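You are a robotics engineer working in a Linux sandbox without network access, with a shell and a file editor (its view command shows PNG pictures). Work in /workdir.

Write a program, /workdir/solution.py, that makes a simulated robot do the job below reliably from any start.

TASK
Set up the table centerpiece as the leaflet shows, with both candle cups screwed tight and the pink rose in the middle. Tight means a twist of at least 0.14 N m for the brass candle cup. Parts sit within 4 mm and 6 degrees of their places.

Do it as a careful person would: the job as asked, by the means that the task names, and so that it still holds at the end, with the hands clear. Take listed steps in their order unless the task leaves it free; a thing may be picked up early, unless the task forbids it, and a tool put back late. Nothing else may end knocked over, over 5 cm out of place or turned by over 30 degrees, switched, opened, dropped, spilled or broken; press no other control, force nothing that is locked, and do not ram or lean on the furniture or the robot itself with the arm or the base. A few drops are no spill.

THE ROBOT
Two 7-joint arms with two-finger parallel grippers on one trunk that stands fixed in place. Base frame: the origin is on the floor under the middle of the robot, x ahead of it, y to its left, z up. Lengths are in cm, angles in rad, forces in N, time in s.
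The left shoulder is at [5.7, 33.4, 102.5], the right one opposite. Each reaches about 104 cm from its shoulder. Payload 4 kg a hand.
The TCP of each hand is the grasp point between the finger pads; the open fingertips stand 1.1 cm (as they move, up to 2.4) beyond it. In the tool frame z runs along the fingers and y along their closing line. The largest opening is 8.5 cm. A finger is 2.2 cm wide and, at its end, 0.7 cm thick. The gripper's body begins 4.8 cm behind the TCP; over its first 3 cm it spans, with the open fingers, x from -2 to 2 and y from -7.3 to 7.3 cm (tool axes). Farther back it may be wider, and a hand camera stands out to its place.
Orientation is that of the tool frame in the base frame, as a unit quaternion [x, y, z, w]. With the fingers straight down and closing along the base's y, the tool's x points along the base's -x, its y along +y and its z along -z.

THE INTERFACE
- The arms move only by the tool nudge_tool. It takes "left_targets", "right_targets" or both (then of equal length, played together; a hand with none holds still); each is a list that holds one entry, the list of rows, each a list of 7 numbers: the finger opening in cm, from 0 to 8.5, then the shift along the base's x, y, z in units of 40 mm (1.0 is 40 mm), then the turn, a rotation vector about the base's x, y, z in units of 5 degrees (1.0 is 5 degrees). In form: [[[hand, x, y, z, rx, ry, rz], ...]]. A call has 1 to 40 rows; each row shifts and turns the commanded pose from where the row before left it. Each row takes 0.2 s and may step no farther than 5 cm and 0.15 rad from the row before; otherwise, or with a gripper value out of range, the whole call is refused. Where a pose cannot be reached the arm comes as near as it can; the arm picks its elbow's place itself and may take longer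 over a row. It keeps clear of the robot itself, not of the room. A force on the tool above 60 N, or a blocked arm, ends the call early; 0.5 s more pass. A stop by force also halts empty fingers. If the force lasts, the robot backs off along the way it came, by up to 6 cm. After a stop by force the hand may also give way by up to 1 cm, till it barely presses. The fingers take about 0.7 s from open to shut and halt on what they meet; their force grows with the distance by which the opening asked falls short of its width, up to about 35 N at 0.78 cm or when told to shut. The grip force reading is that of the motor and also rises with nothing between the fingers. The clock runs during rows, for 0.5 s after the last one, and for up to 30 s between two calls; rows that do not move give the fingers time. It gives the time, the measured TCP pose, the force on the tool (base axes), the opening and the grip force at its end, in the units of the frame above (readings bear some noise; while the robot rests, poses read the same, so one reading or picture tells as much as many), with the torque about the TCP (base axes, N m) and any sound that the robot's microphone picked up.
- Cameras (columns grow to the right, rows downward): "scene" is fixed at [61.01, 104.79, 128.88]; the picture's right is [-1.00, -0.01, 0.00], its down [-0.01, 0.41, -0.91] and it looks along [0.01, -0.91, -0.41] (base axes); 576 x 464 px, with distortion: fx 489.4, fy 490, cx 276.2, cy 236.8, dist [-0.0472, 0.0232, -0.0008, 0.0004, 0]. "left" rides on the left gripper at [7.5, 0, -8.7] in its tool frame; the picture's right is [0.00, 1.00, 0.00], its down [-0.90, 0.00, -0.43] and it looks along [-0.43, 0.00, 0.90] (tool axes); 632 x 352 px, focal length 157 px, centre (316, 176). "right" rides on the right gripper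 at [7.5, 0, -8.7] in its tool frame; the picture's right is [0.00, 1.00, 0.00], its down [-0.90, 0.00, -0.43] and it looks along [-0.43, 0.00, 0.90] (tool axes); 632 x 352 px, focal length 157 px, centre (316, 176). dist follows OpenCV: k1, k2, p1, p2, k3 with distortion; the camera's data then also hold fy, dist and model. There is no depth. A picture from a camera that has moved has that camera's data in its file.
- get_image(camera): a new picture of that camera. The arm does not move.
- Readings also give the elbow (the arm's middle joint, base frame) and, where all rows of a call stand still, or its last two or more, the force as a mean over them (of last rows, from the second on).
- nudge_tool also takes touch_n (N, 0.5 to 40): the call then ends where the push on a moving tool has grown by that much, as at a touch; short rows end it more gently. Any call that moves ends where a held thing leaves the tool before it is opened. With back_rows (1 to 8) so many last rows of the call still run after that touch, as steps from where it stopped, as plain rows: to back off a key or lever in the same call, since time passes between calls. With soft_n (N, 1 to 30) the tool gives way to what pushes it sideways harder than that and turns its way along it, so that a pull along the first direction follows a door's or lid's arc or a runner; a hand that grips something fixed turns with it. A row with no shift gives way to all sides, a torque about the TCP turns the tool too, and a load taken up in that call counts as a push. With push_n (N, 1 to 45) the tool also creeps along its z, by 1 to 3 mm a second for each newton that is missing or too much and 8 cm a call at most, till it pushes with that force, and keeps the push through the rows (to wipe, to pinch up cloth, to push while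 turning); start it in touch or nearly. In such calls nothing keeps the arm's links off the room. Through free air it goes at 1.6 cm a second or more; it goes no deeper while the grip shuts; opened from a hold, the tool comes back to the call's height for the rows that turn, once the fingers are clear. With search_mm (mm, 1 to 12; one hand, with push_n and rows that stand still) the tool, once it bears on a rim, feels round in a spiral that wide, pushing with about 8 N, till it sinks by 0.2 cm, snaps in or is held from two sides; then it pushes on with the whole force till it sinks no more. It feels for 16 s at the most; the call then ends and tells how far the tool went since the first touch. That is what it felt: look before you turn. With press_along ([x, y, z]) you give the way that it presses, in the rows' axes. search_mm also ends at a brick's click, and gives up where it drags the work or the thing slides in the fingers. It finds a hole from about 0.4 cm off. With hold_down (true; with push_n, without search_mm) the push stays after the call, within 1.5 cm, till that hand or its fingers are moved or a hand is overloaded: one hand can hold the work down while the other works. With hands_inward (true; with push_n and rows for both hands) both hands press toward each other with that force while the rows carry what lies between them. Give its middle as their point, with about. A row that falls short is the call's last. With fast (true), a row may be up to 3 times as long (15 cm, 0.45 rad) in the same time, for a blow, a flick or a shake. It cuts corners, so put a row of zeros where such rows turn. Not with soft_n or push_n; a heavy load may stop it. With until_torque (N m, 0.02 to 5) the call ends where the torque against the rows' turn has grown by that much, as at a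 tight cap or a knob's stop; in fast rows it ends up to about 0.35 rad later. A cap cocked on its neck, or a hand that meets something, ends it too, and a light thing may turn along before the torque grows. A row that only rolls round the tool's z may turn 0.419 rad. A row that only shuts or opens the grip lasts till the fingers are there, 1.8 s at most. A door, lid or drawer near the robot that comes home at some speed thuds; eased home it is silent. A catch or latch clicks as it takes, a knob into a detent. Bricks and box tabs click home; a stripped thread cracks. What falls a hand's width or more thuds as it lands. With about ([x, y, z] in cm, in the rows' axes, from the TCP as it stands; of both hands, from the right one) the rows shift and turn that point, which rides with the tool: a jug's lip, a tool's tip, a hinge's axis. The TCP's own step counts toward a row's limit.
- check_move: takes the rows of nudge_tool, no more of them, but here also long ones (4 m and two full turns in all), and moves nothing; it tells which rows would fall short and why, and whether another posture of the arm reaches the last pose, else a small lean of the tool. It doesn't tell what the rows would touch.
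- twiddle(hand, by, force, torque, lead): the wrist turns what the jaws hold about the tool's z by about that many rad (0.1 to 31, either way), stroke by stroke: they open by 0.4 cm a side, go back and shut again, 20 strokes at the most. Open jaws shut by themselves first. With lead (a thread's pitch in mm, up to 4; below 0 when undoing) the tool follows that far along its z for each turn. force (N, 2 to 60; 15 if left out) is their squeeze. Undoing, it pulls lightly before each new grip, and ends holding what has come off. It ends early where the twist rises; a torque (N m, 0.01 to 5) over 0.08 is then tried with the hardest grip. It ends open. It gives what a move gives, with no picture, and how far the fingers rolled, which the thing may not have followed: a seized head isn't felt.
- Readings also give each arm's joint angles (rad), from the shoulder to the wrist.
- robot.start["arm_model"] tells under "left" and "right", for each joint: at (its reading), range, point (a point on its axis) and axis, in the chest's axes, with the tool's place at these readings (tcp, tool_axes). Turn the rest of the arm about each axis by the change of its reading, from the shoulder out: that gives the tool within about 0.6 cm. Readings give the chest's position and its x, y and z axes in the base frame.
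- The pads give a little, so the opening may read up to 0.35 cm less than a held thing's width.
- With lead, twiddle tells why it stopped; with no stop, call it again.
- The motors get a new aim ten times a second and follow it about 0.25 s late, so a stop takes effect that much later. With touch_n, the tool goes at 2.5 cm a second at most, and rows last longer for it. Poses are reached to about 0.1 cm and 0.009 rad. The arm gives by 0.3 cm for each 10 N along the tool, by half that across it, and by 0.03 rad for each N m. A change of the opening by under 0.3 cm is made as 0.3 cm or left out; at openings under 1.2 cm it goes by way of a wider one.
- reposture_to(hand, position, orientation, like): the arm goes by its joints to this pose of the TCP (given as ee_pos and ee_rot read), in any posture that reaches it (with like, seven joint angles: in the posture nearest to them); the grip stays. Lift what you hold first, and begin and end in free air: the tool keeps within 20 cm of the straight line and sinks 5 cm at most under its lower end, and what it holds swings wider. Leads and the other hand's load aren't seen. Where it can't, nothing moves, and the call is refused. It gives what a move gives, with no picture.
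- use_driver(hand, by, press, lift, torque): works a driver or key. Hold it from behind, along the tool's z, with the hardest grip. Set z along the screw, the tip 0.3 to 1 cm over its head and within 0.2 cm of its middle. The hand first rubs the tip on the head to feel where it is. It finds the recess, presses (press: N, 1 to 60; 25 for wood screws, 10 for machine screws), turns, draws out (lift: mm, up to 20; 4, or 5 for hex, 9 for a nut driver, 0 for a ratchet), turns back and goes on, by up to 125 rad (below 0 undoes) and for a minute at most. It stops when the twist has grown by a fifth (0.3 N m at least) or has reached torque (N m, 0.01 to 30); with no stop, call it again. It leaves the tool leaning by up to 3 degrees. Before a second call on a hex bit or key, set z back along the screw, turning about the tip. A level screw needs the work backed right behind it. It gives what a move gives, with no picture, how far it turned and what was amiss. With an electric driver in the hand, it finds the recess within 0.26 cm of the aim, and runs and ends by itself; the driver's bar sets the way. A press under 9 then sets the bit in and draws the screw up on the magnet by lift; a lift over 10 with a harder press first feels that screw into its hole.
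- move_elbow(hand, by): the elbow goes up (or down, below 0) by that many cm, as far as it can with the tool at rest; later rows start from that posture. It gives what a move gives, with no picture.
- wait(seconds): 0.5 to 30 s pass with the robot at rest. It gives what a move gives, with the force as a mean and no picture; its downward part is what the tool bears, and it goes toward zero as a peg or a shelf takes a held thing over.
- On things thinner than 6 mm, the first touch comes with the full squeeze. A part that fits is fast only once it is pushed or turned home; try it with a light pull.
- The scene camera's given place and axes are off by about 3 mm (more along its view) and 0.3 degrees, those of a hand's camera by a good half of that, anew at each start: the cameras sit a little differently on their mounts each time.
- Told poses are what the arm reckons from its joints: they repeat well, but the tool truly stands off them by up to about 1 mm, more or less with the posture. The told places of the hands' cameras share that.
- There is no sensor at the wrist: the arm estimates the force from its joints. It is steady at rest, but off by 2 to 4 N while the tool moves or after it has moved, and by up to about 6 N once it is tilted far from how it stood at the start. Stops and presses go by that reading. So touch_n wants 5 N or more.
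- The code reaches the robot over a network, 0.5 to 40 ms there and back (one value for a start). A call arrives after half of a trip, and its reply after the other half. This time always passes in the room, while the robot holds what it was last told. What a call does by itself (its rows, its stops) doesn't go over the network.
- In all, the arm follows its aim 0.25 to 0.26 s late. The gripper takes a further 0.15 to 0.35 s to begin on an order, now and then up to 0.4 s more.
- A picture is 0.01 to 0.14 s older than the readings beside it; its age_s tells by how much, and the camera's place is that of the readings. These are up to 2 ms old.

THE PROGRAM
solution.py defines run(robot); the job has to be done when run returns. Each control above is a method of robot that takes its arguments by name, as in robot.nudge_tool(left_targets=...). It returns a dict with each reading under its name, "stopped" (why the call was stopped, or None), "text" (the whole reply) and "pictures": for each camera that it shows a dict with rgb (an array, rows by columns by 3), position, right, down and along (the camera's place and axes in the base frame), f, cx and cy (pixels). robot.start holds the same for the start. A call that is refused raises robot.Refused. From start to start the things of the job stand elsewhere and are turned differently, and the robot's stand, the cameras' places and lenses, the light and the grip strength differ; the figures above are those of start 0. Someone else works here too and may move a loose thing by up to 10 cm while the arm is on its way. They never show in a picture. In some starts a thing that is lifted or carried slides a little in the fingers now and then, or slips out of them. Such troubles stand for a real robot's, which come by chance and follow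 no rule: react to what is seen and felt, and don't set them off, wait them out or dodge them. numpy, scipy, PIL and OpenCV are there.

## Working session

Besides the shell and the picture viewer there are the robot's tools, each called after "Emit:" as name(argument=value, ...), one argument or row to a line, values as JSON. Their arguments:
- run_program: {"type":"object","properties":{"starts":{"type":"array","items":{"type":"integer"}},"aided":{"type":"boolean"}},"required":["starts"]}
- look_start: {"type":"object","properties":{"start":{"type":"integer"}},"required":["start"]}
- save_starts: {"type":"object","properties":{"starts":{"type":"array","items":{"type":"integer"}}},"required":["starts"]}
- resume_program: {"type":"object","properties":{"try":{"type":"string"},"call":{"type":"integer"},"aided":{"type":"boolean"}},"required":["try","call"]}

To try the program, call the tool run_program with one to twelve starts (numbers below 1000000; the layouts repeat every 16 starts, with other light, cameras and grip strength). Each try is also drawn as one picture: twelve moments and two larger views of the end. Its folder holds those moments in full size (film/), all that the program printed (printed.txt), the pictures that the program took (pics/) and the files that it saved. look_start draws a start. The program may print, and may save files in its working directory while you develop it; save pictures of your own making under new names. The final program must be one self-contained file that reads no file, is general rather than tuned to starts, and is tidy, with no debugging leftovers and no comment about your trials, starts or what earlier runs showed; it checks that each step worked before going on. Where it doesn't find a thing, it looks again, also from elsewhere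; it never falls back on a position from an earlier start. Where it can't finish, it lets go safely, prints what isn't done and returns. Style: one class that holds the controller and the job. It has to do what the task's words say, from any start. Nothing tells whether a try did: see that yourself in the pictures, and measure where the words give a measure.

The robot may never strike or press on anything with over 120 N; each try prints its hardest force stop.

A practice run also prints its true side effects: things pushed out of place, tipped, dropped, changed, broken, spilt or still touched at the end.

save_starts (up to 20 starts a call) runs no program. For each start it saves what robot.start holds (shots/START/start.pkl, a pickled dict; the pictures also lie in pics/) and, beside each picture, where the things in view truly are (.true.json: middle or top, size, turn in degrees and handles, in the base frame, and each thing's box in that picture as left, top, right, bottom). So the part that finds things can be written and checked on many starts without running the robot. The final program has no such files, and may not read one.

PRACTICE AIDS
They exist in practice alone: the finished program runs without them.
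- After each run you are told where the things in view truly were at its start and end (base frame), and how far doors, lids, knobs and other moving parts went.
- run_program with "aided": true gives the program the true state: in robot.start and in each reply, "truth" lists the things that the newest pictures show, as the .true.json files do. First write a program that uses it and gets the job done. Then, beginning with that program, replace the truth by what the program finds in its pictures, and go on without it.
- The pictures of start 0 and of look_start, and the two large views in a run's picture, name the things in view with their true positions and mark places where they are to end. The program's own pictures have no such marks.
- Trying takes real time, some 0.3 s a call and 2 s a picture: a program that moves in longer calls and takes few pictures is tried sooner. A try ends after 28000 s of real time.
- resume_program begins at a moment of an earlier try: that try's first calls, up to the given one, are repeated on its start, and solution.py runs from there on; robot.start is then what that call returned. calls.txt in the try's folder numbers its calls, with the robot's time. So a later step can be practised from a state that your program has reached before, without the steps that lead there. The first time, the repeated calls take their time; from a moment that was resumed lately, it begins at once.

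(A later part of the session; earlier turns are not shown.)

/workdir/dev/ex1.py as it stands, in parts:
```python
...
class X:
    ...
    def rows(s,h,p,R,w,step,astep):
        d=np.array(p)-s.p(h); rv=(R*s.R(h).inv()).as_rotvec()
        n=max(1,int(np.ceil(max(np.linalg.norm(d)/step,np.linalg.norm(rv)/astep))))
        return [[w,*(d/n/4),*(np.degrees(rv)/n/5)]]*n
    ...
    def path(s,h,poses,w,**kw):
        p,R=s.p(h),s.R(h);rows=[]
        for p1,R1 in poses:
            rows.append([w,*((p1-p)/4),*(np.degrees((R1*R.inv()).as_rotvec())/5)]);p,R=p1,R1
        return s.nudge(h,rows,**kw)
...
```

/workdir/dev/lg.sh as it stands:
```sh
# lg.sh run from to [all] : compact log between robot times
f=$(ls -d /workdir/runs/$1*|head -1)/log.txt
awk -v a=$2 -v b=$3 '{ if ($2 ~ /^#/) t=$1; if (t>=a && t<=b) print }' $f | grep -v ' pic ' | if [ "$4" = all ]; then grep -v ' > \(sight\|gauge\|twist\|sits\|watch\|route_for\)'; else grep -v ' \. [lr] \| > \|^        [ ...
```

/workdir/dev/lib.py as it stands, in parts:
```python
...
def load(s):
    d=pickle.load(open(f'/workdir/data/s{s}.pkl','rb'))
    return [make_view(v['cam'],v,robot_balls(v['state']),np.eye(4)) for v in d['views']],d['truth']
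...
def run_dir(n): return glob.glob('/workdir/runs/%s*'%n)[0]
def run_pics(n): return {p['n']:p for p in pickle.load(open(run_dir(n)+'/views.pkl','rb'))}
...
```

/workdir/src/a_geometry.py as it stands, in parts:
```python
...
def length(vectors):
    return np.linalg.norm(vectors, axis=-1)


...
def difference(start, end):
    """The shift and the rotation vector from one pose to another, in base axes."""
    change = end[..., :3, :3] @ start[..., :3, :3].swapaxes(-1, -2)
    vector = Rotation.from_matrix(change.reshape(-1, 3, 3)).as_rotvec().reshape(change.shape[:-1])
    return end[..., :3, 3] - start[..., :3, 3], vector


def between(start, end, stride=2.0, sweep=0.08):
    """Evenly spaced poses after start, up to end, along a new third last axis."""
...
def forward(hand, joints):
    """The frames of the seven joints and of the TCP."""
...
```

```bash
cd /workdir/runs/019_start3; sed -n 505,535p calls.txt | cut -c1-300; sh ../../dev/lg.sh 019_start3 849 880 all | cut -c1-120; cd /workdir; cat > solution.py <<'EOF'
import numpy as np
from scipy.spatial.transform import Rotation
def run(robot):
    print(robot.start["text"][:900])
    R=np.array([[ 0.1,0.12,0.99],[ 0.01,-0.99,0.12],[ 1.,-0.,-0.1]])
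    q=Rotation.from_matrix(R).as_quat().tolist()
    for like in ([0.98,0.65,-0.01,1.61,-1.15,-0.98,0.79],None):
        try:
            r=robot.reposture_to(hand="right",position=[64.15,11.85,113.0],orientation=q,**({'like':like} if like else {}))
            print(r['text'][:1200]);break
        except robot.Refused as e: print('REF',e)
EOF
```

```text
505 844.6 s nudge_tool
506 846.2 s nudge_tool
507 847.9 s nudge_tool
508 849.2 s nudge_tool
509 851.5 s nudge_tool
510 852.9 s nudge_tool
511 858.9 s nudge_tool
512 859.7 s nudge_tool
513 860.7 s nudge_tool
514 862.0 s nudge_tool
515 865.2 s nudge_tool
516 866.1 s nudge_tool
517 867.2 s nudge_tool
518 868.5 s nudge_tool
519 871.9 s nudge_tool
520 872.8 s nudge_tool
521 873.8 s nudge_tool
522 875.1 s nudge_tool
523 879.5 s nudge_tool
524 883.0 s nudge_tool
525 884.0 s wait
526 884.0 s get_image
527 886.0 s nudge_tool
528 887.0 s wait
529 887.0 s get_image
530 889.6 s nudge_tool
531 890.6 s wait
532 890.6 s get_image
533 891.7 s nudge_tool
534 896.6 s reposture_to
535 897.9 s nudge_tool
 849.2 #508 . r 4 [53.18 -20.92 85.5] w0.40 F [0.8 2.1 0.9] T [-0.34 0.15 -0.07] 
 849.2 #508 < route_for_held 0.0 c1.6 arc0
 849.2 #508 > mount 
 851.5 #509 . r 8 [53.26 -20.91 106.93] w0.40 F [2.1 1.8 -0.9] T [-0.3 0.27 -0.1] 
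 852.9 #510 . r 4 [53.19 -20.9 116.99] w0.40 F [2. 1. -1.] T [-0.17 0.26 -0.16] 
 858.9 #511 . r 27 [51.94 -19.9 116.04] w0.40 F [1.2 1.6 0.4] T [-0.18 0.31 -0.14] 
 859.7 #512 . r 1 [51.94 -19.9 116.02] w0.40 F [1.2 1.6 0.4] T [-0.18 0.31 -0.12] 
 860.7 #513 . r 2 [51.95 -19.91 120.99] w0.40 F [1.1 1.4 -0.3] T [-0.07 0.33 -0.23] 
 862.0 #514 . r 4 [51.96 -19.9 130.94] w0.40 F [1.8 1.5 -0.1] T [-0.15 0.36 -0.34] 
 865.2 #515 . r 13 [44.99 -38.04 115.98] w0.40 F [1.1 2. 0.4] T [-0.12 0.27 -0.22] 
 866.1 #516 . r 1 [45. -38.02 116.01] w0.40 F [1.4 2.1 0.7] T [-0.16 0.3 -0.21] 
 867.2 #517 . r 2 [45.01 -38.07 121.06] w0.40 F [1.3 0.6 -1.] T [-0.08 0.34 -0.28] 
 868.5 #518 . r 4 [45.04 -38.04 131.07] w0.40 F [1.5 1.5 0.4] T [-0.08 0.34 -0.3] 
 871.9 #519 . r 14 [51.92 -25.01 115.95] w0.40 F [-0.3 1.2 0.7] T [-0.1 0.08 -0.34] 
 872.8 #520 . r 1 [51.94 -25.01 115.96] w0.40 F [-0.4 1.4 0.4] T [-0.12 0.03 -0.33] 
 873.8 #521 . r 2 [51.97 -25.04 120.96] w0.40 F [1.7 1.8 0.8] T [-0.23 0.32 -0.31] 
 875.1 #522 . r 4 [51.94 -25.01 131.03] w0.40 F [0.9 0.7 -1.1] T [-0.08 0.06 -0.26] 
 879.5 #523 . r 19 [60. -30.02 115.9] w0.40 F [2.6 0.6 0.4] T [0.03 0.5 -0.13] 
 879.5 #523 ! mount RuntimeError('the right arm has no clear way') 
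 879.5 #523 > survey 
```

Emit:
resume_program(
  try="019_start3",
  call=512,
)

```text
start 3: the program ran to its end; ended at 867 s after 2 calls; force stops 0; side effects: cp rose1 is still touched; picture: runs/020_start3/film.png
truly, at the start (base frame, cm): centerpiece base middle [65.7, 12.0, 76.2], turned -137.0 degrees; glass tube vase middle [72.6, 45.0, 78.4], turned 6.0 degrees; white silk rose middle [45.3, 4.2, 75.2], turned 13.0 degrees; glass tube vase middle [85.7, 41.0, 78.4], turned -75.0 degrees; pink silk rose middle [53.0, -20.9, 75.2], turned -117.0 degrees; glass tube vase middle [72.6, 33.8, 78.4], turned -113.0 degrees; white silk rose middle [64.5, -12.7, 75.2], turned 119.0 degrees; red taper candle middle [91.2, 22.3, 82.7], turned -135.0 degrees; red taper candle middle [51.6, -14.1, 82.7], turned -135.0 degrees; brass candle cup middle [77.8, 9.5, 75.8], turned 116.0 degrees; brass candle cup middle [48.3, 12.4, 75.8], turned -155.0 degrees; rose holder middle [44.2, -6.7, 75.8], turned -135.0 degrees
truly, at the end (base frame, cm): centerpiece base middle [65.7, 12.0, 76.2], turned -137.0 degrees; glass tube vase middle [65.8, 12.0, 79.6], turned -23.0 degrees; white silk rose middle [45.3, 4.2, 75.2], turned 13.0 degrees; glass tube vase middle [70.9, 16.7, 79.6], turned -92.0 degrees; pink silk rose middle [65.4, 12.0, 113.1], turned 81.0 degrees; glass tube vase middle [60.6, 7.2, 79.6], turned -142.0 degrees; white silk rose middle [64.5, -12.7, 75.2], turned 119.0 degrees; red taper candle middle [54.3, 1.6, 86.6], turned -81.0 degrees; red taper candle middle [77.2, 22.5, 86.6], turned -92.0 degrees; brass candle cup middle [77.1, 22.5, 79.5], turned -166.0 degrees; brass candle cup middle [54.3, 1.5, 79.5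], turned -123.0 degrees; centerpiece leaflet middle [87.0, -6.4, 87.3], turned -128.0 degrees
time: 859.9
left_ee_pos: [42.05, 50.01, 107.02]
left_ee_rot: [0.99, 0.043, 0.131, -0.006]
left_ft_force: [0.6, 0.5, -3.3]
left_mean force: [0.62, 0.5, -3.3]
left_ft_torque: [-0.06, -0.16, 0.1]
left_width: 3.76
left_grasp_force: 0.1
left_joint angles: [0.354, 0.037, 0.932, 1.792, -0.171, 1.098, 0.548]
left_elbow: [8.2, 33.01, 144.51]
right_ee_pos: [52.0, -19.89, 115.97]
right_ee_rot: [0.976, -0.001, 0.216, 0.002]
right_ft_force: [1.1, 1.9, 0.5]
right_mean force: [1.07, 1.92, 0.42]
right_ft_torque: [-0.21, 0.28, -0.11]
right_width: 0.4
right_grasp_force: 29.3
right_joint angles: [0.791, 0.093, 0.466, 1.497, 0.112, 1.152, -0.363]
right_elbow: [9.4, -30.49, 144.39]
right joints allow a turn about the tool's z of: [2.793, -3.491]
chest position: [-0.0, -0.01, 102.47]
chest axes: [[1.0, 0.0, 0.0], [0.0, 1.0, 0.0], [0.0, 0.0, 1.0]]
REF it found no way there; nothing moved
time: 866.8
left_ee_pos: [42.05, 50.01, 107.02]
left_ee_rot: [0.99, 0.043, 0.131, -0.006]
left_ft_force: [0.5, 0.6, -3.5]
left_ft_torque: [-0.06, -0.11, 0.12]
left_width: 3.76
left_grasp_force: 0.1
left_joint angles: [0.354, 0.037, 0.932, 1.792, -0.171, 1.098, 0.548]
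left_elbow: [8.2, 33.01, 144.51]
right_ee_pos: [64.11, 11.9, 113.01]
right_ee_rot: [0.741, 0.045, 0.669, -0.041]
right_ft_force: [0.6, 0.8, 1.4]
right_ft_torque: [0.13, 0.41, -0.63]
right_width: 0.4
right_grasp_force: 30.1
right_joint angles: [0.876, 0.654, -0.161, 1.611, 2.028, 1.042, -2.314]
right_elbow: [22.69, -13.7, 135.9]
chest position: [-0.0, -0.01, 102.47]
chest axes: [[1.0, 0.0, 0.0], [0.0, 1.0, 0.0], [0.0, 0.0, 1.0]]
```

```bash
cd /workdir; cat src/a_geometry.py > solution.py; cat >> solution.py <<'EOF'
def run(robot):
    st=robot.start
    print([ (j['range']) for j in pickle.load(open('/workdir/shots/3/start.pkl','rb'))['arm_model']['right']['joints']] if 0 else '')
    def tryit(j,note=''):
        nonlocal st
        j=np.array(j,float);P=forward('right',j)[7]
        try:
            st=robot.reposture_to(hand="right",position=P[:3,3].tolist(),orientation=Rotation.from_matrix(P[:3,:3]).as_quat().tolist(),like=j.tolist())
            print('OK ',note,j,P[:3,3].round(),st['right_joint angles'],st['time']);return True
        except robot.Refused as e: print('REF',note,j,P[:3,3].round(),e)
    j0=st['right_joint angles']
    for j in ([0.98,0.65,-0.01,1.61,-1.15,-0.98,0.79],[0.98,0.45,-0.01,1.4,-1.15,-0.98,0.79],[0.79,0.5,0,1.5,-1.15,-0.5,0.79],[0.79,0.3,0.2,1.5,0.1,-0.3,-0.36],[0.79,0.3,0.2,1.5,0.1,0.3,-0.36],[0.3,0.65,-0.01,1.61,-1.15,-0.98,0.79],[0.876,0.654,-0.161,1.611,2.028,1.042,-2.314]):
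        if tryit(j): tryit(j0,'back')
EOF
python - <<'EOF'
import pickle
m=pickle.load(open('/workdir/shots/3/start.pkl','rb'))['arm_model']['right']
print(m.keys() if hasattr(m,'keys') else m)
print([j['range'] for j in m['joints']])
EOF
```

```text
dict_keys(['at', 'range', 'point', 'axis', 'slides', 'tcp', 'tool_axes'])Traceback (most recent call last):
  File "<stdin>", line 4, in <module>
KeyError: 'joints'
```

Emit:
resume_program(
  try="019_start3",
  call=512,
)

```text
start 3: the program ran to its end; ended at 884 s after 10 calls; force stops 0; side effects: cp rose1 is still touched; picture: runs/021_start3/film.png
truly, at the start (base frame, cm): centerpiece base middle [65.7, 12.0, 76.2], turned -137.0 degrees; glass tube vase middle [72.6, 45.0, 78.4], turned 6.0 degrees; white silk rose middle [45.3, 4.2, 75.2], turned 13.0 degrees; glass tube vase middle [85.7, 41.0, 78.4], turned -75.0 degrees; pink silk rose middle [53.0, -20.9, 75.2], turned -117.0 degrees; glass tube vase middle [72.6, 33.8, 78.4], turned -113.0 degrees; white silk rose middle [64.5, -12.7, 75.2], turned 119.0 degrees; red taper candle middle [91.2, 22.3, 82.7], turned -135.0 degrees; red taper candle middle [51.6, -14.1, 82.7], turned -135.0 degrees; brass candle cup middle [77.8, 9.5, 75.8], turned 116.0 degrees; brass candle cup middle [48.3, 12.4, 75.8], turned -155.0 degrees; rose holder middle [44.2, -6.7, 75.8], turned -135.0 degrees
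truly, at the end (base frame, cm): centerpiece base middle [65.7, 12.0, 76.2], turned -137.0 degrees; glass tube vase middle [65.8, 12.0, 79.6], turned -23.0 degrees; white silk rose middle [45.3, 4.2, 75.2], turned 13.0 degrees; glass tube vase middle [70.9, 16.7, 79.6], turned -92.0 degrees; pink silk rose middle [80.6, -34.8, 113.2], turned 42.0 degrees; glass tube vase middle [60.6, 7.2, 79.6], turned -142.0 degrees; white silk rose middle [64.5, -12.7, 75.2], turned 119.0 degrees; red taper candle middle [54.3, 1.6, 86.6], turned -81.0 degrees; red taper candle middle [77.2, 22.5, 86.6], turned -92.0 degrees; brass candle cup middle [77.1, 22.5, 79.5], turned -166.0 degrees; brass candle cup middle [54.3, 1.5, 79.5], turned -123.0 degrees; centerpiece leaflet middle [87.0, -6.4, 87.3], turned -128.0 degrees

REF  [ 0.98  0.65 -0.01  1.61 -1.15 -0.98  0.79] [ 64.  12. 113.] it found no way there; nothing moved
REF  [ 0.98  0.45 -0.01  1.4  -1.15 -0.98  0.79] [ 63.  11. 137.] it found no way there; nothing moved
REF  [ 0.79  0.5   0.    1.5  -1.15 -0.5   0.79] [ 69.  12. 121.] it found no way there; nothing moved
OK   [ 0.79  0.3   0.2   1.5   0.1  -0.3  -0.36] [ 65.  11. 138.] [0.782, 0.3, 0.188, 1.501, 0.08, -0.304, -0.337] 864.8
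OK  back [ 0.791  0.093  0.466  1.497  0.112  1.152 -0.363] [ 52. -20. 116.] [0.723, 0.093, 0.391, 1.492, 0.117, 1.155, -0.37] 869.6
OK   [ 0.79  0.3   0.2   1.5   0.1   0.3  -0.36] [ 64.   7. 120.] [0.792, 0.302, 0.206, 1.497, 0.084, 0.304, -0.346] 872.8
OK  back [ 0.791  0.093  0.466  1.497  0.112  1.152 -0.363] [ 52. -20. 116.] [0.747, 0.091, 0.414, 1.497, 0.124, 1.15, -0.375] 876.0
OK   [ 0.3   0.65 -0.01  1.61 -1.15 -0.98  0.79] [ 80. -34. 113.] [0.311, 0.649, 0.003, 1.606, -1.162, -0.976, 0.796] 884.3
REF back [ 0.791  0.093  0.466  1.497  0.112  1.152 -0.363] [ 52. -20. 116.] it found no way there; nothing moved
REF  [ 0.876  0.654 -0.161  1.611  2.028  1.042 -2.314] [ 64.  12. 113.] it found no way there; nothing moved
```

```bash
cd /workdir/dev; cat > t8.py <<'EOF'
from lib import *
j0=np.array([0.791,0.093,0.466,1.497,0.112,1.152,-0.363])
for j,res in zip(([0.98,0.65,-0.01,1.61,-1.15,-0.98,0.79],[0.98,0.45,-0.01,1.4,-1.15,-0.98,0.79],[0.79,0.5,0,1.5,-1.15,-0.5,0.79],[0.79,0.3,0.2,1.5,0.1,-0.3,-0.36],[0.79,0.3,0.2,1.5,0.1,0.3,-0.36],[0.3,0.65,-0.01,1.61,-1.15,-0.98,0.79],[0.876,0.654,-0.161,1.611,2.028,1.042,-2.314]),'RRROOoO'):
    sw=np.linspace(j0,j,60);path=forward('right',sw)[7];line=np.linspace(path[0,:3,3],path[-1,:3,3],60)
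    ref=between(path[0],path[-1],1e9,0.02)
    dev=max(length(difference(ref,p)[1]).min() for p in path)
    print(res,'stray %.1f'%length(path[:,None,:3,3]-line).min(-1).max(),'sync %.1f'%length(path[:,:3,3]-line).max(),'sink %.1f'%(min(line[0,2],line[-1,2])-path[:,2,3].min()),'rotdev %.2f'%dev,'maxdq',np.abs(j-j0).max())
m=pickle.load(open('/workdir/shots/3/start.pkl','rb'))['arm_model']['right'];print(m['range'],m['slides'])
EOF
python t8.py; grep -h reposture /workdir/runs/01[79]*/log.txt | wc -l; grep -c reposture /workdir/runs/01[79]*/calls.txt; tail -3 /workdir/runs/019_start3/calls.txt
```

```text
R stray 8.0 sync 19.2 sink 0.0 rotdev 0.54 maxdq 2.1319999999999997
R stray 7.6 sync 20.0 sink 0.0 rotdev 0.57 maxdq 2.1319999999999997
R stray 6.1 sync 14.3 sink 0.1 rotdev 0.41 maxdq 1.652
O stray 6.7 sync 6.8 sink 0.0 rotdev 0.06 maxdq 1.452
O stray 2.5 sync 2.6 sink 0.0 rotdev 0.04 maxdq 0.8519999999999999
o stray 22.3 sync 22.5 sink 0.0 rotdev 0.60 maxdq 2.1319999999999997
O stray 8.8 sync 13.5 sink 0.0 rotdev 0.52 maxdq 1.951
[[-3.05433, 3.05433], [-2.19911, 2.19911], [-3.05433, 3.05433], [0.03491, 2.53073], [-3.05433, 3.05433], [-2.04204, 2.04204], [-3.05433, 3.05433]] [False, False, False, False, False, False, False]
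18
/workdir/runs/017_start0/calls.txt:4
/workdir/runs/019_start0/calls.txt:5
/workdir/runs/019_start3/calls.txt:9
1346 2056.6 s nudge_tool
1347 2061.1 s nudge_tool
1348 2063.2 s nudge_tool
```

```bash
cd /workdir; cat src/a_geometry.py > solution.py; cat >> solution.py <<'EOF'
np.set_printoptions(precision=2,suppress=True)
def run(robot):
    st=robot.start
    def tryit(j):
        nonlocal st
        a=np.array(st['right_joint angles']);j=np.array(j,float);n=int(np.abs(j-a).max()/0.9)+1;t0=st['time'];dev=0
        for q in np.linspace(a,j,n+1)[1:]:
            P=forward('right',q)[7]
            try:
                st=robot.reposture_to(hand="right",position=P[:3,3].tolist(),orientation=Rotation.from_matrix(P[:3,:3]).as_quat().tolist(),like=q.tolist())
                dev=max(dev,np.abs(st['right_joint angles']-q).max())
            except robot.Refused as e: print('REF',q,P[:3,3].round(),e)
        print(j,n,'%.1fs dev %.2f'%(st['time']-t0,dev))
    j0=st['right_joint angles']
    for j in ([0.98,0.65,-0.01,1.61,-1.15,-0.98,0.79],[0.79,0.5,0,1.5,-1.15,-0.5,0.79],[0.3,0.65,-0.01,1.61,-1.15,-0.98,0.79],[0.876,0.654,-0.161,1.611,2.028,1.042,-2.314],[0.3,0.5,0,1.5,2.5,-0.8,2.5],[0.3,0.3,0,1.4,-2.5,0.9,-2.5]):
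        tryit(j);tryit(j0)
    print(robot.nudge_tool(right_targets=[[[0,1.2,0,0,0,0,0]]*14])['text'][:700])
    print(robot.nudge_tool(right_targets=[[[0,-1,0,0,0,0,0]]*1])['text'][400:600])
EOF
```

```text
(no output)
```

Emit:
resume_program(
  try="019_start3",
  call=512,
)

```text
start 3: the program ran to its end; ended at 959 s after 35 calls; force stops 0; side effects: cp rose1 is still touched; picture: runs/022_start3/film.png
truly, at the start (base frame, cm): centerpiece base middle [65.7, 12.0, 76.2], turned -137.0 degrees; glass tube vase middle [72.6, 45.0, 78.4], turned 6.0 degrees; white silk rose middle [45.3, 4.2, 75.2], turned 13.0 degrees; glass tube vase middle [85.7, 41.0, 78.4], turned -75.0 degrees; pink silk rose middle [53.0, -20.9, 75.2], turned -117.0 degrees; glass tube vase middle [72.6, 33.8, 78.4], turned -113.0 degrees; white silk rose middle [64.5, -12.7, 75.2], turned 119.0 degrees; red taper candle middle [91.2, 22.3, 82.7], turned -135.0 degrees; red taper candle middle [51.6, -14.1, 82.7], turned -135.0 degrees; brass candle cup middle [77.8, 9.5, 75.8], turned 116.0 degrees; brass candle cup middle [48.3, 12.4, 75.8], turned -155.0 degrees; rose holder middle [44.2, -6.7, 75.8], turned -135.0 degrees
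truly, at the end (base frame, cm): centerpiece base middle [65.7, 12.0, 76.2], turned -137.0 degrees; glass tube vase middle [65.8, 12.0, 79.6], turned -23.0 degrees; white silk rose middle [45.3, 4.2, 75.2], turned 13.0 degrees; glass tube vase middle [70.9, 16.7, 79.6], turned -92.0 degrees; pink silk rose middle [75.2, -19.9, 114.8], turned 81.0 degrees; glass tube vase middle [60.6, 7.2, 79.6], turned -142.0 degrees; white silk rose middle [64.5, -12.7, 75.2], turned 119.0 degrees; red taper candle middle [54.3, 1.6, 86.6], turned -81.0 degrees; red taper candle middle [77.2, 22.5, 86.6], turned -92.0 degrees; brass candle cup middle [77.1, 22.5, 79.5], turned -166.0 degrees; brass candle cup middle [54.3, 1.5, 79.5], turned -123.0 degrees; centerpiece leaflet middle [87.0, -6.4, 87.3], turned -128.0 degrees
[ 0.98  0.65 -0.01  1.61 -1.15 -0.98  0.79] 3 8.3s dev 0.06
[ 0.79  0.09  0.47  1.5   0.11  1.15 -0.36] 3 8.5s dev 0.01
REF [ 0.79  0.5   0.    1.5  -1.15 -0.5   0.79] [ 69.  12. 121.] it found no way there; nothing moved
[ 0.79  0.5   0.    1.5  -1.15 -0.5   0.79] 2 3.1s dev 0.04
[ 0.79  0.09  0.47  1.5   0.11  1.15 -0.36] 1 3.2s dev 0.03
[ 0.3   0.65 -0.01  1.61 -1.15 -0.98  0.79] 3 8.5s dev 0.03
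[ 0.79  0.09  0.47  1.5   0.11  1.15 -0.36] 3 9.9s dev 0.04
[ 0.88  0.65 -0.16  1.61  2.03  1.04 -2.31] 3 7.7s dev 0.02
[ 0.79  0.09  0.47  1.5   0.11  1.15 -0.36] 3 7.8s dev 0.07
REF [ 0.41  0.4   0.1   1.5   1.91 -0.31  1.78] [ 72.  -1. 119.] it found no way there; nothing moved
REF [ 0.3  0.5  0.   1.5  2.5 -0.8  2.5] [ 60.  -2. 101.] it found no way there; nothing moved
[ 0.3  0.5  0.   1.5  2.5 -0.8  2.5] 4 8.1s dev 0.01
[ 0.79  0.09  0.47  1.5   0.11  1.15 -0.36] 2 8.1s dev 0.06
[ 0.3  0.3  0.   1.4 -2.5  0.9 -2.5] 3 10.8s dev 0.03
[ 0.79  0.09  0.47  1.5   0.11  1.15 -0.36] 3 10.9s dev 0.11
time: 957.5
left_ee_pos: [42.05, 50.01, 107.02]
left_ee_rot: [0.99, 0.043, 0.131, -0.006]
left_ft_force: [0.4, 0.4, -2.3]
left_ft_torque: [-0.08, -0.03, 0.15]
left_width: 3.76
left_grasp_force: 0.1
left_joint angles: [0.351, 0.037, 0.93, 1.792, -0.171, 1.098, 0.548]
left_elbow: [8.2, 33.01, 144.51]
right_ee_pos: [78.47, -19.91, 115.85]
right_ee_rot: [0.976, -0.003, 0.218, 0.002]
right_ft_force: [2.4, 1.3, 0.1]
right_ft_torque: [-0.21, 0.41, -0.27]
right_width: 0.4
right_grasp_force: 29.8
right_joint angles: [0.229, 0.951, 0.438, 0.04, -0.332, 1.724, -0.18]
right_elbow: [39.61, -25.79, 126.71]
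right hand out of reach, approached as far as the arm can: row 6 (row 6: joint 4 at its end (1 is at
, 2.2, 0.1]
right_ft_torque: [-0.28, 0.24, -0.31]
right_width: 0.4
right_grasp_force: 29.2
right_joint angles: [0.375, 0.698, 0.461, 0.606, -0.253, 1.443, -0.108]
right_elbow: [31.59, -23.62, 134.59]
```

```bash
cd /workdir; cat src/a_geometry.py > solution.py; cat >> solution.py <<'EOF'
import pickle
np.set_printoptions(precision=2,suppress=True)
def run(robot):
    st=robot.start;rng=np.random.default_rng(1);out=[]
    def go(q):
        nonlocal st
        P=forward('right',q)[7];a=np.array(st['right_joint angles']);t0=st['time']
        try:
            st=robot.reposture_to(hand="right",position=P[:3,3].tolist(),orientation=Rotation.from_matrix(P[:3,:3]).as_quat().tolist(),like=q.tolist())
            out.append((a,q,np.array(st['right_joint angles']),st['time']-t0));return True
        except robot.Refused as e: out.append((a,q,None,0));return False
    lo=np.array([-0.2,0.1,-0.5,1.0,-2.6,-1.4,-2.6]);hi=np.array([1,0.8,0.5,1.9,2.6,1.4,2.6])
    while len(out)<110:
        a=np.array(st['right_joint angles']);q=np.clip(a+rng.uniform(-1,1,7)*[.4,.3,.3,.3,1.3,1.3,1.3],lo,hi)
        p=forward('right',np.linspace(a,q,20))[7][:,:3,3]
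        if p[1:,2].min()<min(p[0,2]-.01,116) or p[-1,2]<116 or p[-1,0]>72 or p[-1,0]<35 or not -35<p[-1,1]<15: continue
        if not go(q):
            go(q) or (go((a+q)/2) and go(q))
    pickle.dump(out,open('rp.pkl','wb'));print(''.join('R' if o[2] is None else '.' for o in out))
EOF
```

```text
(no output)
```

Emit:
resume_program(
  try="019_start3",
  call=512,
)

```text
start 3: the program ran to its end; ended at 1142 s after 110 calls; force stops 0; side effects: cp rose1 is still touched; picture: runs/023_start3/film.png
truly, at the start (base frame, cm): centerpiece base middle [65.7, 12.0, 76.2], turned -137.0 degrees; glass tube vase middle [72.6, 45.0, 78.4], turned 6.0 degrees; white silk rose middle [45.3, 4.2, 75.2], turned 13.0 degrees; glass tube vase middle [85.7, 41.0, 78.4], turned -75.0 degrees; pink silk rose middle [53.0, -20.9, 75.2], turned -117.0 degrees; glass tube vase middle [72.6, 33.8, 78.4], turned -113.0 degrees; white silk rose middle [64.5, -12.7, 75.2], turned 119.0 degrees; red taper candle middle [91.2, 22.3, 82.7], turned -135.0 degrees; red taper candle middle [51.6, -14.1, 82.7], turned -135.0 degrees; brass candle cup middle [77.8, 9.5, 75.8], turned 116.0 degrees; brass candle cup middle [48.3, 12.4, 75.8], turned -155.0 degrees; rose holder middle [44.2, -6.7, 75.8], turned -135.0 degrees
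truly, at the end (base frame, cm): centerpiece base middle [65.7, 12.0, 76.2], turned -137.0 degrees; glass tube vase middle [65.8, 12.0, 79.6], turned -23.0 degrees; white silk rose middle [45.3, 4.2, 75.2], turned 13.0 degrees; glass tube vase middle [70.9, 16.7, 79.6], turned -92.0 degrees; pink silk rose middle [41.9, 9.3, 159.7], turned -140.0 degrees; glass tube vase middle [60.6, 7.2, 79.6], turned -142.0 degrees; white silk rose middle [64.5, -12.7, 75.2], turned 119.0 degrees; red taper candle middle [54.3, 1.6, 86.6], turned -81.0 degrees; red taper candle middle [77.2, 22.5, 86.6], turned -92.0 degrees; brass candle cup middle [77.1, 22.5, 79.5], turned -166.0 degrees; brass candle cup middle [54.3, 1.5, 79.5], turned -123.0 degrees
...RR....RR..RR......RR.......RR.......................RR...RR..RR......RR.........RR.....RR..................
```

Emit:
resume_program(
  try="019_start3",
  call=47,
)

```text
start 3: the program ran to its end; ended at 389 s after 110 calls; force stops 0; side effects: none; picture: runs/024_start3/film.png
truly, at the start (base frame, cm): centerpiece base middle [65.7, 12.0, 76.2], turned -137.0 degrees; glass tube vase middle [72.6, 45.0, 78.4], turned 6.0 degrees; white silk rose middle [45.3, 4.2, 75.2], turned 13.0 degrees; glass tube vase middle [85.7, 41.0, 78.4], turned -75.0 degrees; pink silk rose middle [53.0, -20.9, 75.2], turned -117.0 degrees; glass tube vase middle [72.6, 33.8, 78.4], turned -113.0 degrees; white silk rose middle [64.5, -12.7, 75.2], turned 119.0 degrees; red taper candle middle [91.2, 22.3, 82.7], turned -135.0 degrees; red taper candle middle [51.6, -14.1, 82.7], turned -135.0 degrees; brass candle cup middle [77.8, 9.5, 75.8], turned 116.0 degrees; brass candle cup middle [48.3, 12.4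, 75.8], turned -155.0 degrees; rose holder middle [44.2, -6.7, 75.8], turned -135.0 degrees
truly, at the end (base frame, cm): centerpiece base middle [65.7, 12.0, 76.2], turned -137.0 degrees; glass tube vase middle [72.6, 45.0, 78.4], turned 6.0 degrees; white silk rose middle [45.3, 4.2, 75.2], turned 13.0 degrees; glass tube vase middle [85.7, 41.0, 78.4], turned -75.0 degrees; pink silk rose middle [53.0, -20.9, 75.2], turned -117.0 degrees; glass tube vase middle [72.6, 33.8, 78.4], turned -113.0 degrees; white silk rose middle [64.5, -12.7, 75.2], turned 119.0 degrees; red taper candle middle [91.2, 22.3, 82.7], turned -135.0 degrees; red taper candle middle [51.6, -14.1, 82.7], turned -135.0 degrees; brass candle cup middle [77.8, 9.5, 75.8], turned 116.0 degrees; brass candle cup middle [48.3, 12.4, 75.8], turned -155.0 degrees
............RR..................RR..........................................................RR................
```

```bash
cd /workdir/dev; cat > t8.py <<'EOF'
from lib import *
for r in ('023','024'):
    O=pickle.load(open(run_dir(r)+'/rp.pkl','rb'));rows=[]
    for i,(a,q,e,t) in enumerate(O):
        if e is None and O[i-1][2] is None: continue
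        path=forward('right',np.linspace(a,q,40))[7];line=np.linspace(path[0,:3,3],path[-1,:3,3],40)
        ref=between(path[0],path[-1],1e9,0.02);dev=max(length(difference(ref,p)[1]).min() for p in path)
        rows.append((e is None,length(path[:,:3,3]-line).max(),dev,np.abs(q-a).max(),t,t-2.67*np.abs(q-a).max(),*a[4:],*q[4:],0 if e is None else np.abs(e-q).max()))
    R=np.array(rows);R=R[np.argsort(-R[:,2])];print(R[:22]);print(np.flatnonzero(R[:,0]), R[R[:,0]==1][:,1:3].T)
EOF
python t8.py
```

```text
[[ 0.    6.1   0.23  1.17  5.3   2.17 -0.56 -1.39  0.42  0.02 -0.43 -0.75  0.02]
 [ 0.    6.12  0.2   1.09  4.6   1.7  -0.62  1.19 -0.63  0.17  0.38 -1.72  0.05]
 [ 1.    5.08  0.19  1.27  0.   -3.4   2.57 -1.07 -1.55  1.3  -1.4  -0.42  0.  ]
 [ 0.    8.47  0.18  1.1   4.7   1.77  2.49 -0.15  0.48  2.6  -1.25 -0.46  0.05]
 [ 0.    6.    0.18  1.19  4.5   1.31 -1.56 -0.4  -1.21 -0.36 -1.1  -1.03  0.02]
 [ 0.    6.86  0.15  1.25  5.1   1.77  0.13 -0.86  0.76 -1.12 -1.4   0.02  0.01]
 [ 1.    6.92  0.15  1.28  0.   -3.42  0.12  0.39 -1.68 -0.47 -0.89 -1.3   0.  ]
 [ 1.    5.68  0.14  1.3   0.   -3.46 -1.83 -0.78  1.72 -0.53 -1.4   2.6   0.  ]
 [ 1.    6.92  0.14  1.24  0.   -3.32 -1.11 -1.4   0.02 -2.36 -0.55 -1.12  0.  ]
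 [ 0.    3.96  0.14  1.01  4.    1.31 -2.33 -0.55 -1.14 -2.01 -1.4  -2.15  0.03]
 [ 0.    7.49  0.13  1.21  6.6   3.37 -1.08 -0.29 -0.77 -2.29 -1.12 -1.32  0.05]
 [ 0.    3.09  0.13  1.19  4.2   1.01 -2.49 -1.41 -0.49 -1.71 -1.   -1.68  0.02]
 [ 1.    3.25  0.13  0.96  0.   -2.57 -0.35 -0.79  0.2  -1.09 -0.28 -0.77  0.  ]
 [ 0.    4.81  0.13  1.18  4.1   0.95 -1.32 -1.09 -0.63 -2.5  -1.4  -0.48  0.04]
 [ 0.    6.27  0.12  1.06  4.4   1.57 -1.33 -1.39 -0.1  -0.27 -0.73 -0.94  0.04]
 [ 0.    4.19  0.12  1.02  3.7   0.98  0.66 -1.4   0.58 -0.36 -0.78  0.17  0.1 ]
 [ 0.    3.45  0.12  0.8   3.9   1.77 -2.02 -1.4  -2.14 -2.6  -0.6  -1.39  0.03]
 [ 1.    6.5   0.11  1.24  0.   -3.32  1.32 -1.18 -2.26  2.1  -0.16 -1.01  0.  ]
 [ 0.    3.42  0.11  0.92  3.4   0.94 -2.27 -1.13 -1.33 -2.6  -0.5  -0.4   0.08]
 [ 0.    2.35  0.11  1.28  4.4   0.97  2.61 -0.7  -0.78  2.02 -1.11  0.5   0.05]
 [ 0.    3.88  0.1   0.77  3.2   1.14  0.11  1.15 -0.36 -0.66  0.53  0.29  0.03]
 [ 1.    5.1   0.1   0.96  0.   -2.55 -0.53 -1.41 -0.31  0.43 -1.06  0.49  0.  ]]
[ 2  6  7  8 12 17 21 22 23 30 44] [[5.08 6.92 5.68 6.92 3.25 6.5  5.1  1.86 2.23 3.91 8.68]
 [0.19 0.15 0.14 0.14 0.13 0.11 0.1  0.1  0.1  0.08 0.05]]
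[[ 0.    6.18  0.23  1.21  4.1   0.87 -1.11 -1.41  0.61 -2.32 -1.4  -0.58  0.05]
 [ 0.    8.8   0.2   1.2   4.2   0.99 -2.06 -0.51 -1.09 -1.11  0.69 -0.98  0.02]
 [ 0.    7.72  0.2   1.27  4.4   1.   -0.56 -1.41 -2.58 -1.83 -1.4  -1.46  0.03]
 [ 0.    4.92  0.19  1.25  4.3   0.97 -0.28 -0.5  -1.56  0.77 -1.08 -0.31  0.01]
 [ 0.    4.81  0.19  1.09  3.9   1.   -1.9   1.39  0.87 -1.12  0.59 -0.21  0.01]
 [ 0.    7.54  0.17  1.18  4.1   0.95 -1.15  1.42 -1.5  -2.32  0.72 -1.35  0.02]
 [ 0.    7.22  0.16  1.29  4.6   1.16  2.59  1.3  -1.84  1.3   1.4  -2.6   0.02]
 [ 0.    4.93  0.15  1.02  3.6   0.88 -0.55  0.51 -0.7  -0.28 -0.51 -1.58  0.06]
 [ 0.    5.43  0.15  1.19  4.2   1.01 -1.41  1.4  -2.05 -0.22  0.69 -1.87  0.08]
 [ 0.    6.34  0.13  1.25  4.3   0.97 -1.05 -1.14  1.96 -2.3  -1.4   1.22  0.03]
 [ 0.    6.93  0.13  1.28  4.4   0.98 -1.12  0.59 -0.21 -1.7  -0.7   0.16  0.05]
 [ 0.    2.7   0.12  1.19  4.1   0.91 -2.32  0.71 -1.34 -1.54  1.12 -2.54  0.07]
 [ 1.    6.    0.12  1.3   0.   -3.46 -1.46 -0.72  2.44 -0.16 -1.33  2.6   0.  ]
 [ 0.    3.59  0.12  0.92  3.3   0.84 -2.58 -1.13 -2.2  -2.6  -0.5  -1.27  0.05]
 [ 0.    1.72  0.11  1.28  4.4   0.97 -0.53 -1.03 -0.68 -1.11 -1.4   0.6   0.1 ]
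 [ 0.    3.8   0.11  0.96  3.4   0.85 -2.2  -1.4   1.01 -1.25 -1.05  1.81  0.03]
 [ 0.    4.52  0.11  1.14  4.    0.96 -0.8   0.52  0.87 -1.94  0.88  1.78  0.07]
 [ 0.    3.7   0.1   0.91  3.3   0.88 -1.8   0.43 -1.54 -2.16  1.34 -1.95  0.01]
 [ 0.    3.27  0.1   0.77  2.9   0.84 -0.03  1.14  0.22 -0.8   0.52  0.87  0.01]
 [ 0.    3.99  0.09  1.03  3.6   0.85 -1.48 -1.39  0.56 -2.51 -1.4  -0.38  0.06]
 [ 0.    1.83  0.09  0.94  3.5   0.99 -2.31 -1.41 -0.58 -1.64 -1.4  -1.52  0.04]
 [ 0.    1.78  0.09  0.98  3.5   0.9   2.19  1.28 -2.36  2.6   0.96 -1.38  0.05]]
[12 47 87] [[6.   6.74 7.36]
 [0.12 0.05 0.02]]
```

```bash
cd /workdir; sh dev/lg.sh 019_start3 586 597 all | cut -c1-150;  sh dev/lg.sh 019_start3 769 781 all | cut -c1-150;  sh dev/lg.sh 019_start3 812 849 all | cut -c1-150; python - <<'EOF'
import json
for u in json.load(open('/workdir/shots/3/pics/000_scene.true.json' )) if 0 else []: pass
EOF
cd dev; cat > t8.py <<'EOF'
from lib import *
P=run_pics('019_start3');p=[p for p in P.values() if p['cam']=='scene' and p['state']['time']>930][0]
for u in p['truth']: print(u)
EOF
python t8.py
```

```text
 586.3 #312 . l 4 {'touch_n': 9} [70.21 16.91 88.37] w2.12 F [-1.9 0. -1.4] T [0. -0.28 0.06] 
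 587.6 #313 . l 3 {'touch_n': 9} [70.19 16.97 86.53] w2.12 F [-0.9 0.4 -1.4] T [-0.03 -0.34 0.02] 
 587.6 #316 < gauge False tube@[70.82 16.78 83.12] t0.2 ERR[0.02 0.08 -0.08] 0.2 sup0.51 h6.6 t29 | seen tube@[70.77 16.77 83.27] t0.6 ERR[-0.03 0.07 
 589.5 #317 . l 2 {'touch_n': 9} [70.19 16.94 85.96] w2.12 F [-0.8 -0.3 -1.4] T [0.07 -0.29 0.09] 
 593.4 #318 . l 17 {'touch_n': 5.5} [70.25 16.96 82.93] w2.12 F [-0.7 2.4 2.6] T [0.07 0.04 0.07] 
 593.4 #318 > let_go 
 594.8 #319 . l 2 [70.18 16.91 82.78] w4.00 F [-0.5 0.7 -1.3] T [-0.13 -0.2 -0.09] 
 596.5 #320 . l 6 [67.28 17.87 87.92] w4.00 F [-1.6 -0.5 -2.4] T [0. -0.33 0.15] 
 769.9 #452 . l 4 {'touch_n': 9} [76.26 22.57 94.73] w1.80 F [0.4 1.5 -1.] T [-0.08 -0.15 -0.09] 
 771.1 #453 . l 3 {'touch_n': 9} [76.22 22.65 92.9] w1.80 F [0.6 0.6 0.2] T [0.01 0.08 -0.15] 
 771.1 #456 < gauge False candle@[77.06 22.57 89.94] t0.1 ERR[-0.14 0.07 0.04] -0.9 sup0.75 h9.5 t45 | seen candle@[77.11 22.57 90.09] t0.4 ERR[-0.09 
 772.3 #457 . l 2 {'touch_n': 9} [76.18 22.61 92.28] w1.80 F [1.1 0.2 -1.] T [0.14 -0.06 -0.06] 
 776.4 #458 . l 16 {'touch_n': 5.5} [76.24 22.52 89.57] w1.80 F [1.1 0.1 -1.2] T [0.07 -0.01 -0.15] stopped in row 16 (left hand): the force on the to
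 776.4 #458 > let_go 
 777.7 #459 . l 2 [76.25 22.57 89.57] w3.83 F [1. 0.2 -2.1] T [0.11 -0.13 -0.12] 
 779.5 #460 . l 6 [71.94 22.93 93.77] w3.83 F [0.1 0.8 -3.2] T [0. -0.35 -0.15] 
 780.4 #461 . l 2 [72.06 22.95 98.9] w3.83 F [-1.5 0.9 -3.5] T [0.03 -0.51 -0.09] 
 780.4 #464 < sits True candle@[77.07 22.51 86.49] t0.0 ERR[-0.13 0.01 -0.11] 0.0 sup0.93
 780.4 #464 > choose candle
 780.4 #464 < choose left candle@[91.14 22.33 82.72] t0.0 ERR[-0.06 0.03 0.02] 0.0 sup0.94 -> -15.5 h8.4 t60 c1.3 arc0
 780.4 #464 > pick 
 812.3 #483 . l 4 {'touch_n': 9} [53.22 1.37 93.43] w1.80 F [-0.2 0.1 0.2] T [0.14 -0.04 0.] 
 813.6 #484 . l 4 {'touch_n': 9} [53.23 1.32 91.62] w1.80 F [-0.7 2.1 0.] T [-0.06 -0.1 -0.29] 
 813.6 #487 < gauge False candle@[54.27 1.45 89.98] t0.1 ERR[-0.03 0.05 -0.02] -0.9 sup0.83 h8.4 t60 | seen candle@[54.22 1.43 90.26] t0.6 ERR[-0.08 0
 814.9 #488 . l 2 {'touch_n': 9} [53.28 1.47 90.9] w1.80 F [-1. 1.1 -0.8] T [0.08 -0.18 -0.24] 
 818.9 #489 . l 16 {'touch_n': 5.5} [53.28 1.45 88.28] w1.80 F [-0.8 0.9 -0.9] T [0.04 -0.39 -0.21] stopped in row 16 (left hand): the force on the to
 818.9 #489 > let_go 
 820.4 #490 . l 2 [53.27 1.45 88.28] w3.76 F [-0.8 0.9 -1.4] T [0.04 -0.35 -0.21] 
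 822.1 #491 . l 6 [48.05 0.82 91.22] w3.76 F [-0.8 1.4 -2.7] T [0.08 -0.61 -0.26] 
 823.0 #492 . l 2 [48.15 0.86 96.37] w3.76 F [-0.8 0.9 -2.8] T [-0.01 -0.59 -0.25] 
 823.0 #495 < sits True candle@[54.3 1.52 86.49] t0.0 ERR[0. -0.08 -0.11] 0.0 sup0.91
 823.0 #495 > choose rose
 823.0 #495 < choose right rose@[52.96 -20.93 75.14] t84.2 ERR[-0.04 -0.03 -0.06] 0.2 sup0.85 -> 0.0 h8.5 t84 c8.7 arc0
 823.0 #495 > pick 
 833.4 #496 . l 22 [42.04 50.06 107.01] w3.76 F [0.5 0. -2.8] T [0.07 -0.18 0.11] 
 834.7 #497 . r 2 [48.18 -17.25 105.04] w3.01 F [0.4 0.5 0.2] T [0.1 0.08 -0.41] 
 839.6 #498 . r 22 [53.15 -20.97 89.58] w3.01 F [-0.2 0.9 0.2] T [-0.02 -0.07 -0.15] 
 839.6 #500 < sight rose@[53.02 -20.91 75.12] t84.4 ERR[0.02 -0.01 -0.08] 0.4 sup0.82
 841.1 #501 . r 4 [53.18 -21.07 82.63] w3.01 F [1.2 1.6 1.] T [-0.16 0.21 0.] 
 841.1 #503 < sight rose@[52.98 -20.88 74.97] t85.9 ERR[-0.02 0.02 -0.23] 1.9 sup0.82
 842.1 #504 . r 2 [53.13 -20.84 81.01] w3.01 F [0.4 1.8 1.3] T [-0.26 0.11 -0.11] 
 844.6 #505 . r 10 {'touch_n': 9} [53.22 -20.95 76.48] w3.01 F [0.9 1.6 1.] T [-0.22 0.19 -0.13] 
 846.2 #506 . r 2 [53.22 -20.96 76.48] w0.40 F [0.6 1.7 1.2] T [-0.24 0.14 -0.16] 
 847.9 #507 . r 6 [53.21 -21.06 80.58] w0.40 F [1.8 1.8 -0.1] T [-0.28 0.24 -0.18] 
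{'name': 'centerpiece base', 'centre': [65.7, 12.0, 76.2], 'size': [38.0, 8.5, 4.5], 'yaw': -137.0, 'tilt': 0, 'foot_top_z': [74.0, 78.5]}
{'name': 'glass tube vase', 'centre': [65.8, 12.0, 79.6], 'size': [2.2, 2.2, 8.8], 'yaw': -23.0, 'tilt': 0, 'foot_top_z': [75.2, 84.0]}
{'name': 'white silk rose', 'centre': [45.3, 4.2, 75.2], 'size': [4.2, 4.2, 17.6], 'yaw': 13.0, 'tilt': 84, 'foot_top_z': [71.4, 79.0]}
{'name': 'glass tube vase', 'centre': [70.9, 16.7, 79.6], 'size': [2.2, 2.2, 8.8], 'yaw': -92.0, 'tilt': 0, 'foot_top_z': [75.2, 84.0]}
{'name': 'pink silk rose', 'centre': [42.4, -29.9, 111.8], 'size': [4.2, 4.2, 17.6], 'yaw': 100.0, 'tilt': 71, 'foot_top_z': [106.5, 117.2]}
{'name': 'glass tube vase', 'centre': [60.6, 7.2, 79.6], 'size': [2.2, 2.2, 8.8], 'yaw': -142.0, 'tilt': 0, 'foot_top_z': [75.2, 84.0]}
{'name': 'white silk rose', 'centre': [64.5, -12.7, 75.2], 'size': [4.2, 4.2, 17.6], 'yaw': 119.0, 'tilt': 84, 'foot_top_z': [71.8, 78.7]}
{'name': 'red taper candle', 'centre': [54.3, 1.6, 86.6], 'size': [2.1, 2.1, 15.0], 'yaw': -81.0, 'tilt': 0, 'foot_top_z': [79.1, 94.1]}
{'name': 'red taper candle', 'centre': [77.2, 22.5, 86.6], 'size': [2.1, 2.1, 15.0], 'yaw': -92.0, 'tilt': 0, 'foot_top_z': [79.1, 94.1]}
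{'name': 'brass candle cup', 'centre': [77.1, 22.5, 79.5], 'size': [5.0, 5.0, 3.7], 'yaw': -166.0, 'tilt': 0, 'foot_top_z': [77.6, 81.3]}
{'name': 'brass candle cup', 'centre': [54.3, 1.5, 79.5], 'size': [5.0, 5.0, 3.7], 'yaw': -123.0, 'tilt': 0, 'foot_top_z': [77.6, 81.3]}
{'name': 'rose holder', 'centre': [44.2, -6.7, 75.8], 'size': [7.0, 28.0, 3.6], 'yaw': -135.0, 'tilt': 0, 'foot_top_z': [74.0, 77.6]}
```

```bash
cd /workdir; cat > solution.py <<'EOF'
def run(robot):
    for i in range(5):
        r=robot.nudge_tool(left_targets=[[[0,0,0,-0.05,0,0,0]]])
        print(r['left_ee_pos'],r['left_ft_force'],r['left_width'],r['stopped'],r['text'][-120:] if 'sound' in r['text'] or 'click' in r['text'] else '')
    r=robot.nudge_tool(left_targets=[[[0,0,0,0.05,0,0,0]]*5]);print(r['left_ee_pos'],r['left_ft_force'])
    r=robot.nudge_tool(left_targets=[[[0,0,0,0.05,0,0,0]]*3]);print(r['left_ee_pos'],r['left_ft_force'])
    r=robot.nudge_tool(left_targets=[[[3.8,0,0,0,0,0,0]]*3]);print(r.keys())
EOF
```

```text
(no output)
```

Emit:
resume_program(
  try="019_start3",
  call=458,
)

```text
start 3: the program ran to its end; ended at 784 s after 8 calls; force stops 0; side effects: none; picture: runs/025_start3/film.png
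truly, at the start (base frame, cm): centerpiece base middle [65.7, 12.0, 76.2], turned -137.0 degrees; glass tube vase middle [72.6, 45.0, 78.4], turned 6.0 degrees; white silk rose middle [45.3, 4.2, 75.2], turned 13.0 degrees; glass tube vase middle [85.7, 41.0, 78.4], turned -75.0 degrees; pink silk rose middle [53.0, -20.9, 75.2], turned -117.0 degrees; glass tube vase middle [72.6, 33.8, 78.4], turned -113.0 degrees; white silk rose middle [64.5, -12.7, 75.2], turned 119.0 degrees; red taper candle middle [91.2, 22.3, 82.7], turned -135.0 degrees; red taper candle middle [51.6, -14.1, 82.7], turned -135.0 degrees; brass candle cup middle [77.8, 9.5, 75.8], turned 116.0 degrees; brass candle cup middle [48.3, 12.4, 75.8], turned -155.0 degrees; rose holder middle [44.2, -6.7, 75.8], turned -135.0 degrees
truly, at the end (base frame, cm): centerpiece base middle [65.7, 12.0, 76.2], turned -137.0 degrees; glass tube vase middle [65.8, 12.0, 79.6], turned -23.0 degrees; white silk rose middle [45.3, 4.2, 75.2], turned 13.0 degrees; glass tube vase middle [70.9, 16.7, 79.6], turned -92.0 degrees; pink silk rose middle [53.0, -20.9, 75.2], turned -117.0 degrees; glass tube vase middle [60.6, 7.2, 79.6], turned -142.0 degrees; white silk rose middle [64.5, -12.7, 75.2], turned 119.0 degrees; red taper candle middle [91.2, 22.3, 82.7], turned -135.0 degrees; red taper candle middle [77.1, 22.5, 86.6], turned -89.0 degrees; brass candle cup middle [77.1, 22.5, 79.5], turned -166.0 degrees; brass candle cup middle [54.3, 1.5, 79.5], turned -123.0 degrees; vase holder middle [83.8, 29.8, 75.8], turned -135.0 degrees; centerpiece leaflet middle [87.0, -6.4, 87.3], turned -128.0 degrees; rose holder middle [44.2, -6.7, 75.8], turned -135.0 degrees
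[76.29, 22.54, 89.6] [0.1, -0.5, 1.3] 1.8 None 
[76.26, 22.54, 89.59] [0.3, -0.4, 2.8] 1.8 None 
[76.36, 22.52, 89.6] [-0.5, 0.1, 5.3] 1.8 None 
[76.41, 22.53, 89.59] [-0.6, 0.0, 6.9] 1.8 None 
[76.41, 22.54, 89.58] [-1.1, 0.0, 9.0] 1.8 None 
[76.24, 22.54, 89.59] [1.8, -0.2, -0.7]
[76.19, 22.56, 90.1] [1.3, 0.8, -2.9]
dict_keys(['stopped', 'text', 'time', 'left_ee_pos', 'left_ee_rot', 'left_ft_force', 'left_mean force', 'left_ft_torque', 'left_width', 'left_grasp_force', 'left_joint angles', 'left_elbow', 'right_ee_pos', 'right_ee_rot', 'right_ft_force', 'right_mean force', 'right_ft_torque', 'right_width', 'right_grasp_force', 'right_joint angles', 'right_elbow', "left joints allow a turn about the tool's z of", 'chest position', 'chest axes', 'pictures'])
```

```bash
cd /workdir; cat > solution.py <<'EOF'
def run(robot):
    for i in range(7):
        r=robot.nudge_tool(left_targets=[[[0,0,0,-0.06,0,0,0]]*2])
        print(r['left_ee_pos'],r['left_ft_force'],r['left_width'],r['stopped'],r['text'][-120:] if 'sound' in r['text'] or 'click' in r['text'] else '')
    r=robot.nudge_tool(left_targets=[[[0,0,0,0.06,0,0,0]]*13]);print(r['left_ee_pos'],r['left_ft_force'])
    r=robot.nudge_tool(left_targets=[[[3.8,0,0,0,0,0,0]]*3])
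EOF
```

```text
(no output)
```

Emit:
resume_program(
  try="019_start3",
  call=458,
)

```text
start 3: the program ran to its end; ended at 787 s after 9 calls; force stops 0; side effects: none; picture: runs/026_start3/film.png
truly, at the start (base frame, cm): centerpiece base middle [65.7, 12.0, 76.2], turned -137.0 degrees; glass tube vase middle [72.6, 45.0, 78.4], turned 6.0 degrees; white silk rose middle [45.3, 4.2, 75.2], turned 13.0 degrees; glass tube vase middle [85.7, 41.0, 78.4], turned -75.0 degrees; pink silk rose middle [53.0, -20.9, 75.2], turned -117.0 degrees; glass tube vase middle [72.6, 33.8, 78.4], turned -113.0 degrees; white silk rose middle [64.5, -12.7, 75.2], turned 119.0 degrees; red taper candle middle [91.2, 22.3, 82.7], turned -135.0 degrees; red taper candle middle [51.6, -14.1, 82.7], turned -135.0 degrees; brass candle cup middle [77.8, 9.5, 75.8], turned 116.0 degrees; brass candle cup middle [48.3, 12.4, 75.8], turned -155.0 degrees; rose holder middle [44.2, -6.7, 75.8], turned -135.0 degrees
truly, at the end (base frame, cm): centerpiece base middle [65.7, 12.0, 76.2], turned -137.0 degrees; glass tube vase middle [65.8, 12.0, 79.6], turned -23.0 degrees; white silk rose middle [45.3, 4.2, 75.2], turned 13.0 degrees; glass tube vase middle [70.9, 16.7, 79.6], turned -92.0 degrees; pink silk rose middle [53.0, -20.9, 75.2], turned -117.0 degrees; glass tube vase middle [60.6, 7.2, 79.6], turned -142.0 degrees; white silk rose middle [64.5, -12.7, 75.2], turned 119.0 degrees; red taper candle middle [91.2, 22.3, 82.7], turned -135.0 degrees; red taper candle middle [77.1, 22.5, 86.6], turned -89.0 degrees; brass candle cup middle [77.1, 22.5, 79.5], turned -166.0 degrees; brass candle cup middle [54.3, 1.5, 79.5], turned -123.0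 degrees; vase holder middle [83.8, 29.8, 75.8], turned -135.0 degrees; centerpiece leaflet middle [87.0, -6.4, 87.3], turned -128.0 degrees; rose holder middle [44.2, -6.7, 75.8], turned -135.0 degrees
[76.32, 22.53, 89.57] [-0.6, 0.9, 4.2] 1.8 None 
[76.44, 22.53, 89.6] [-0.7, 1.2, 9.3] 1.8 None 
[76.47, 22.52, 89.6] [-2.4, 1.7, 13.6] 1.8 None 
[76.49, 22.5, 89.58] [-3.4, 2.4, 18.9] 1.8 None 
[76.63, 22.49, 89.55] [-5.2, 2.4, 23.9] 1.8 None 
[76.74, 22.45, 89.5] [-4.3, 2.6, 28.2] 1.8 None 
[76.8, 22.46, 89.44] [-6.0, 2.9, 32.2] 1.8 None 
[76.31, 22.54, 89.42] [3.3, 1.2, 1.7]
```

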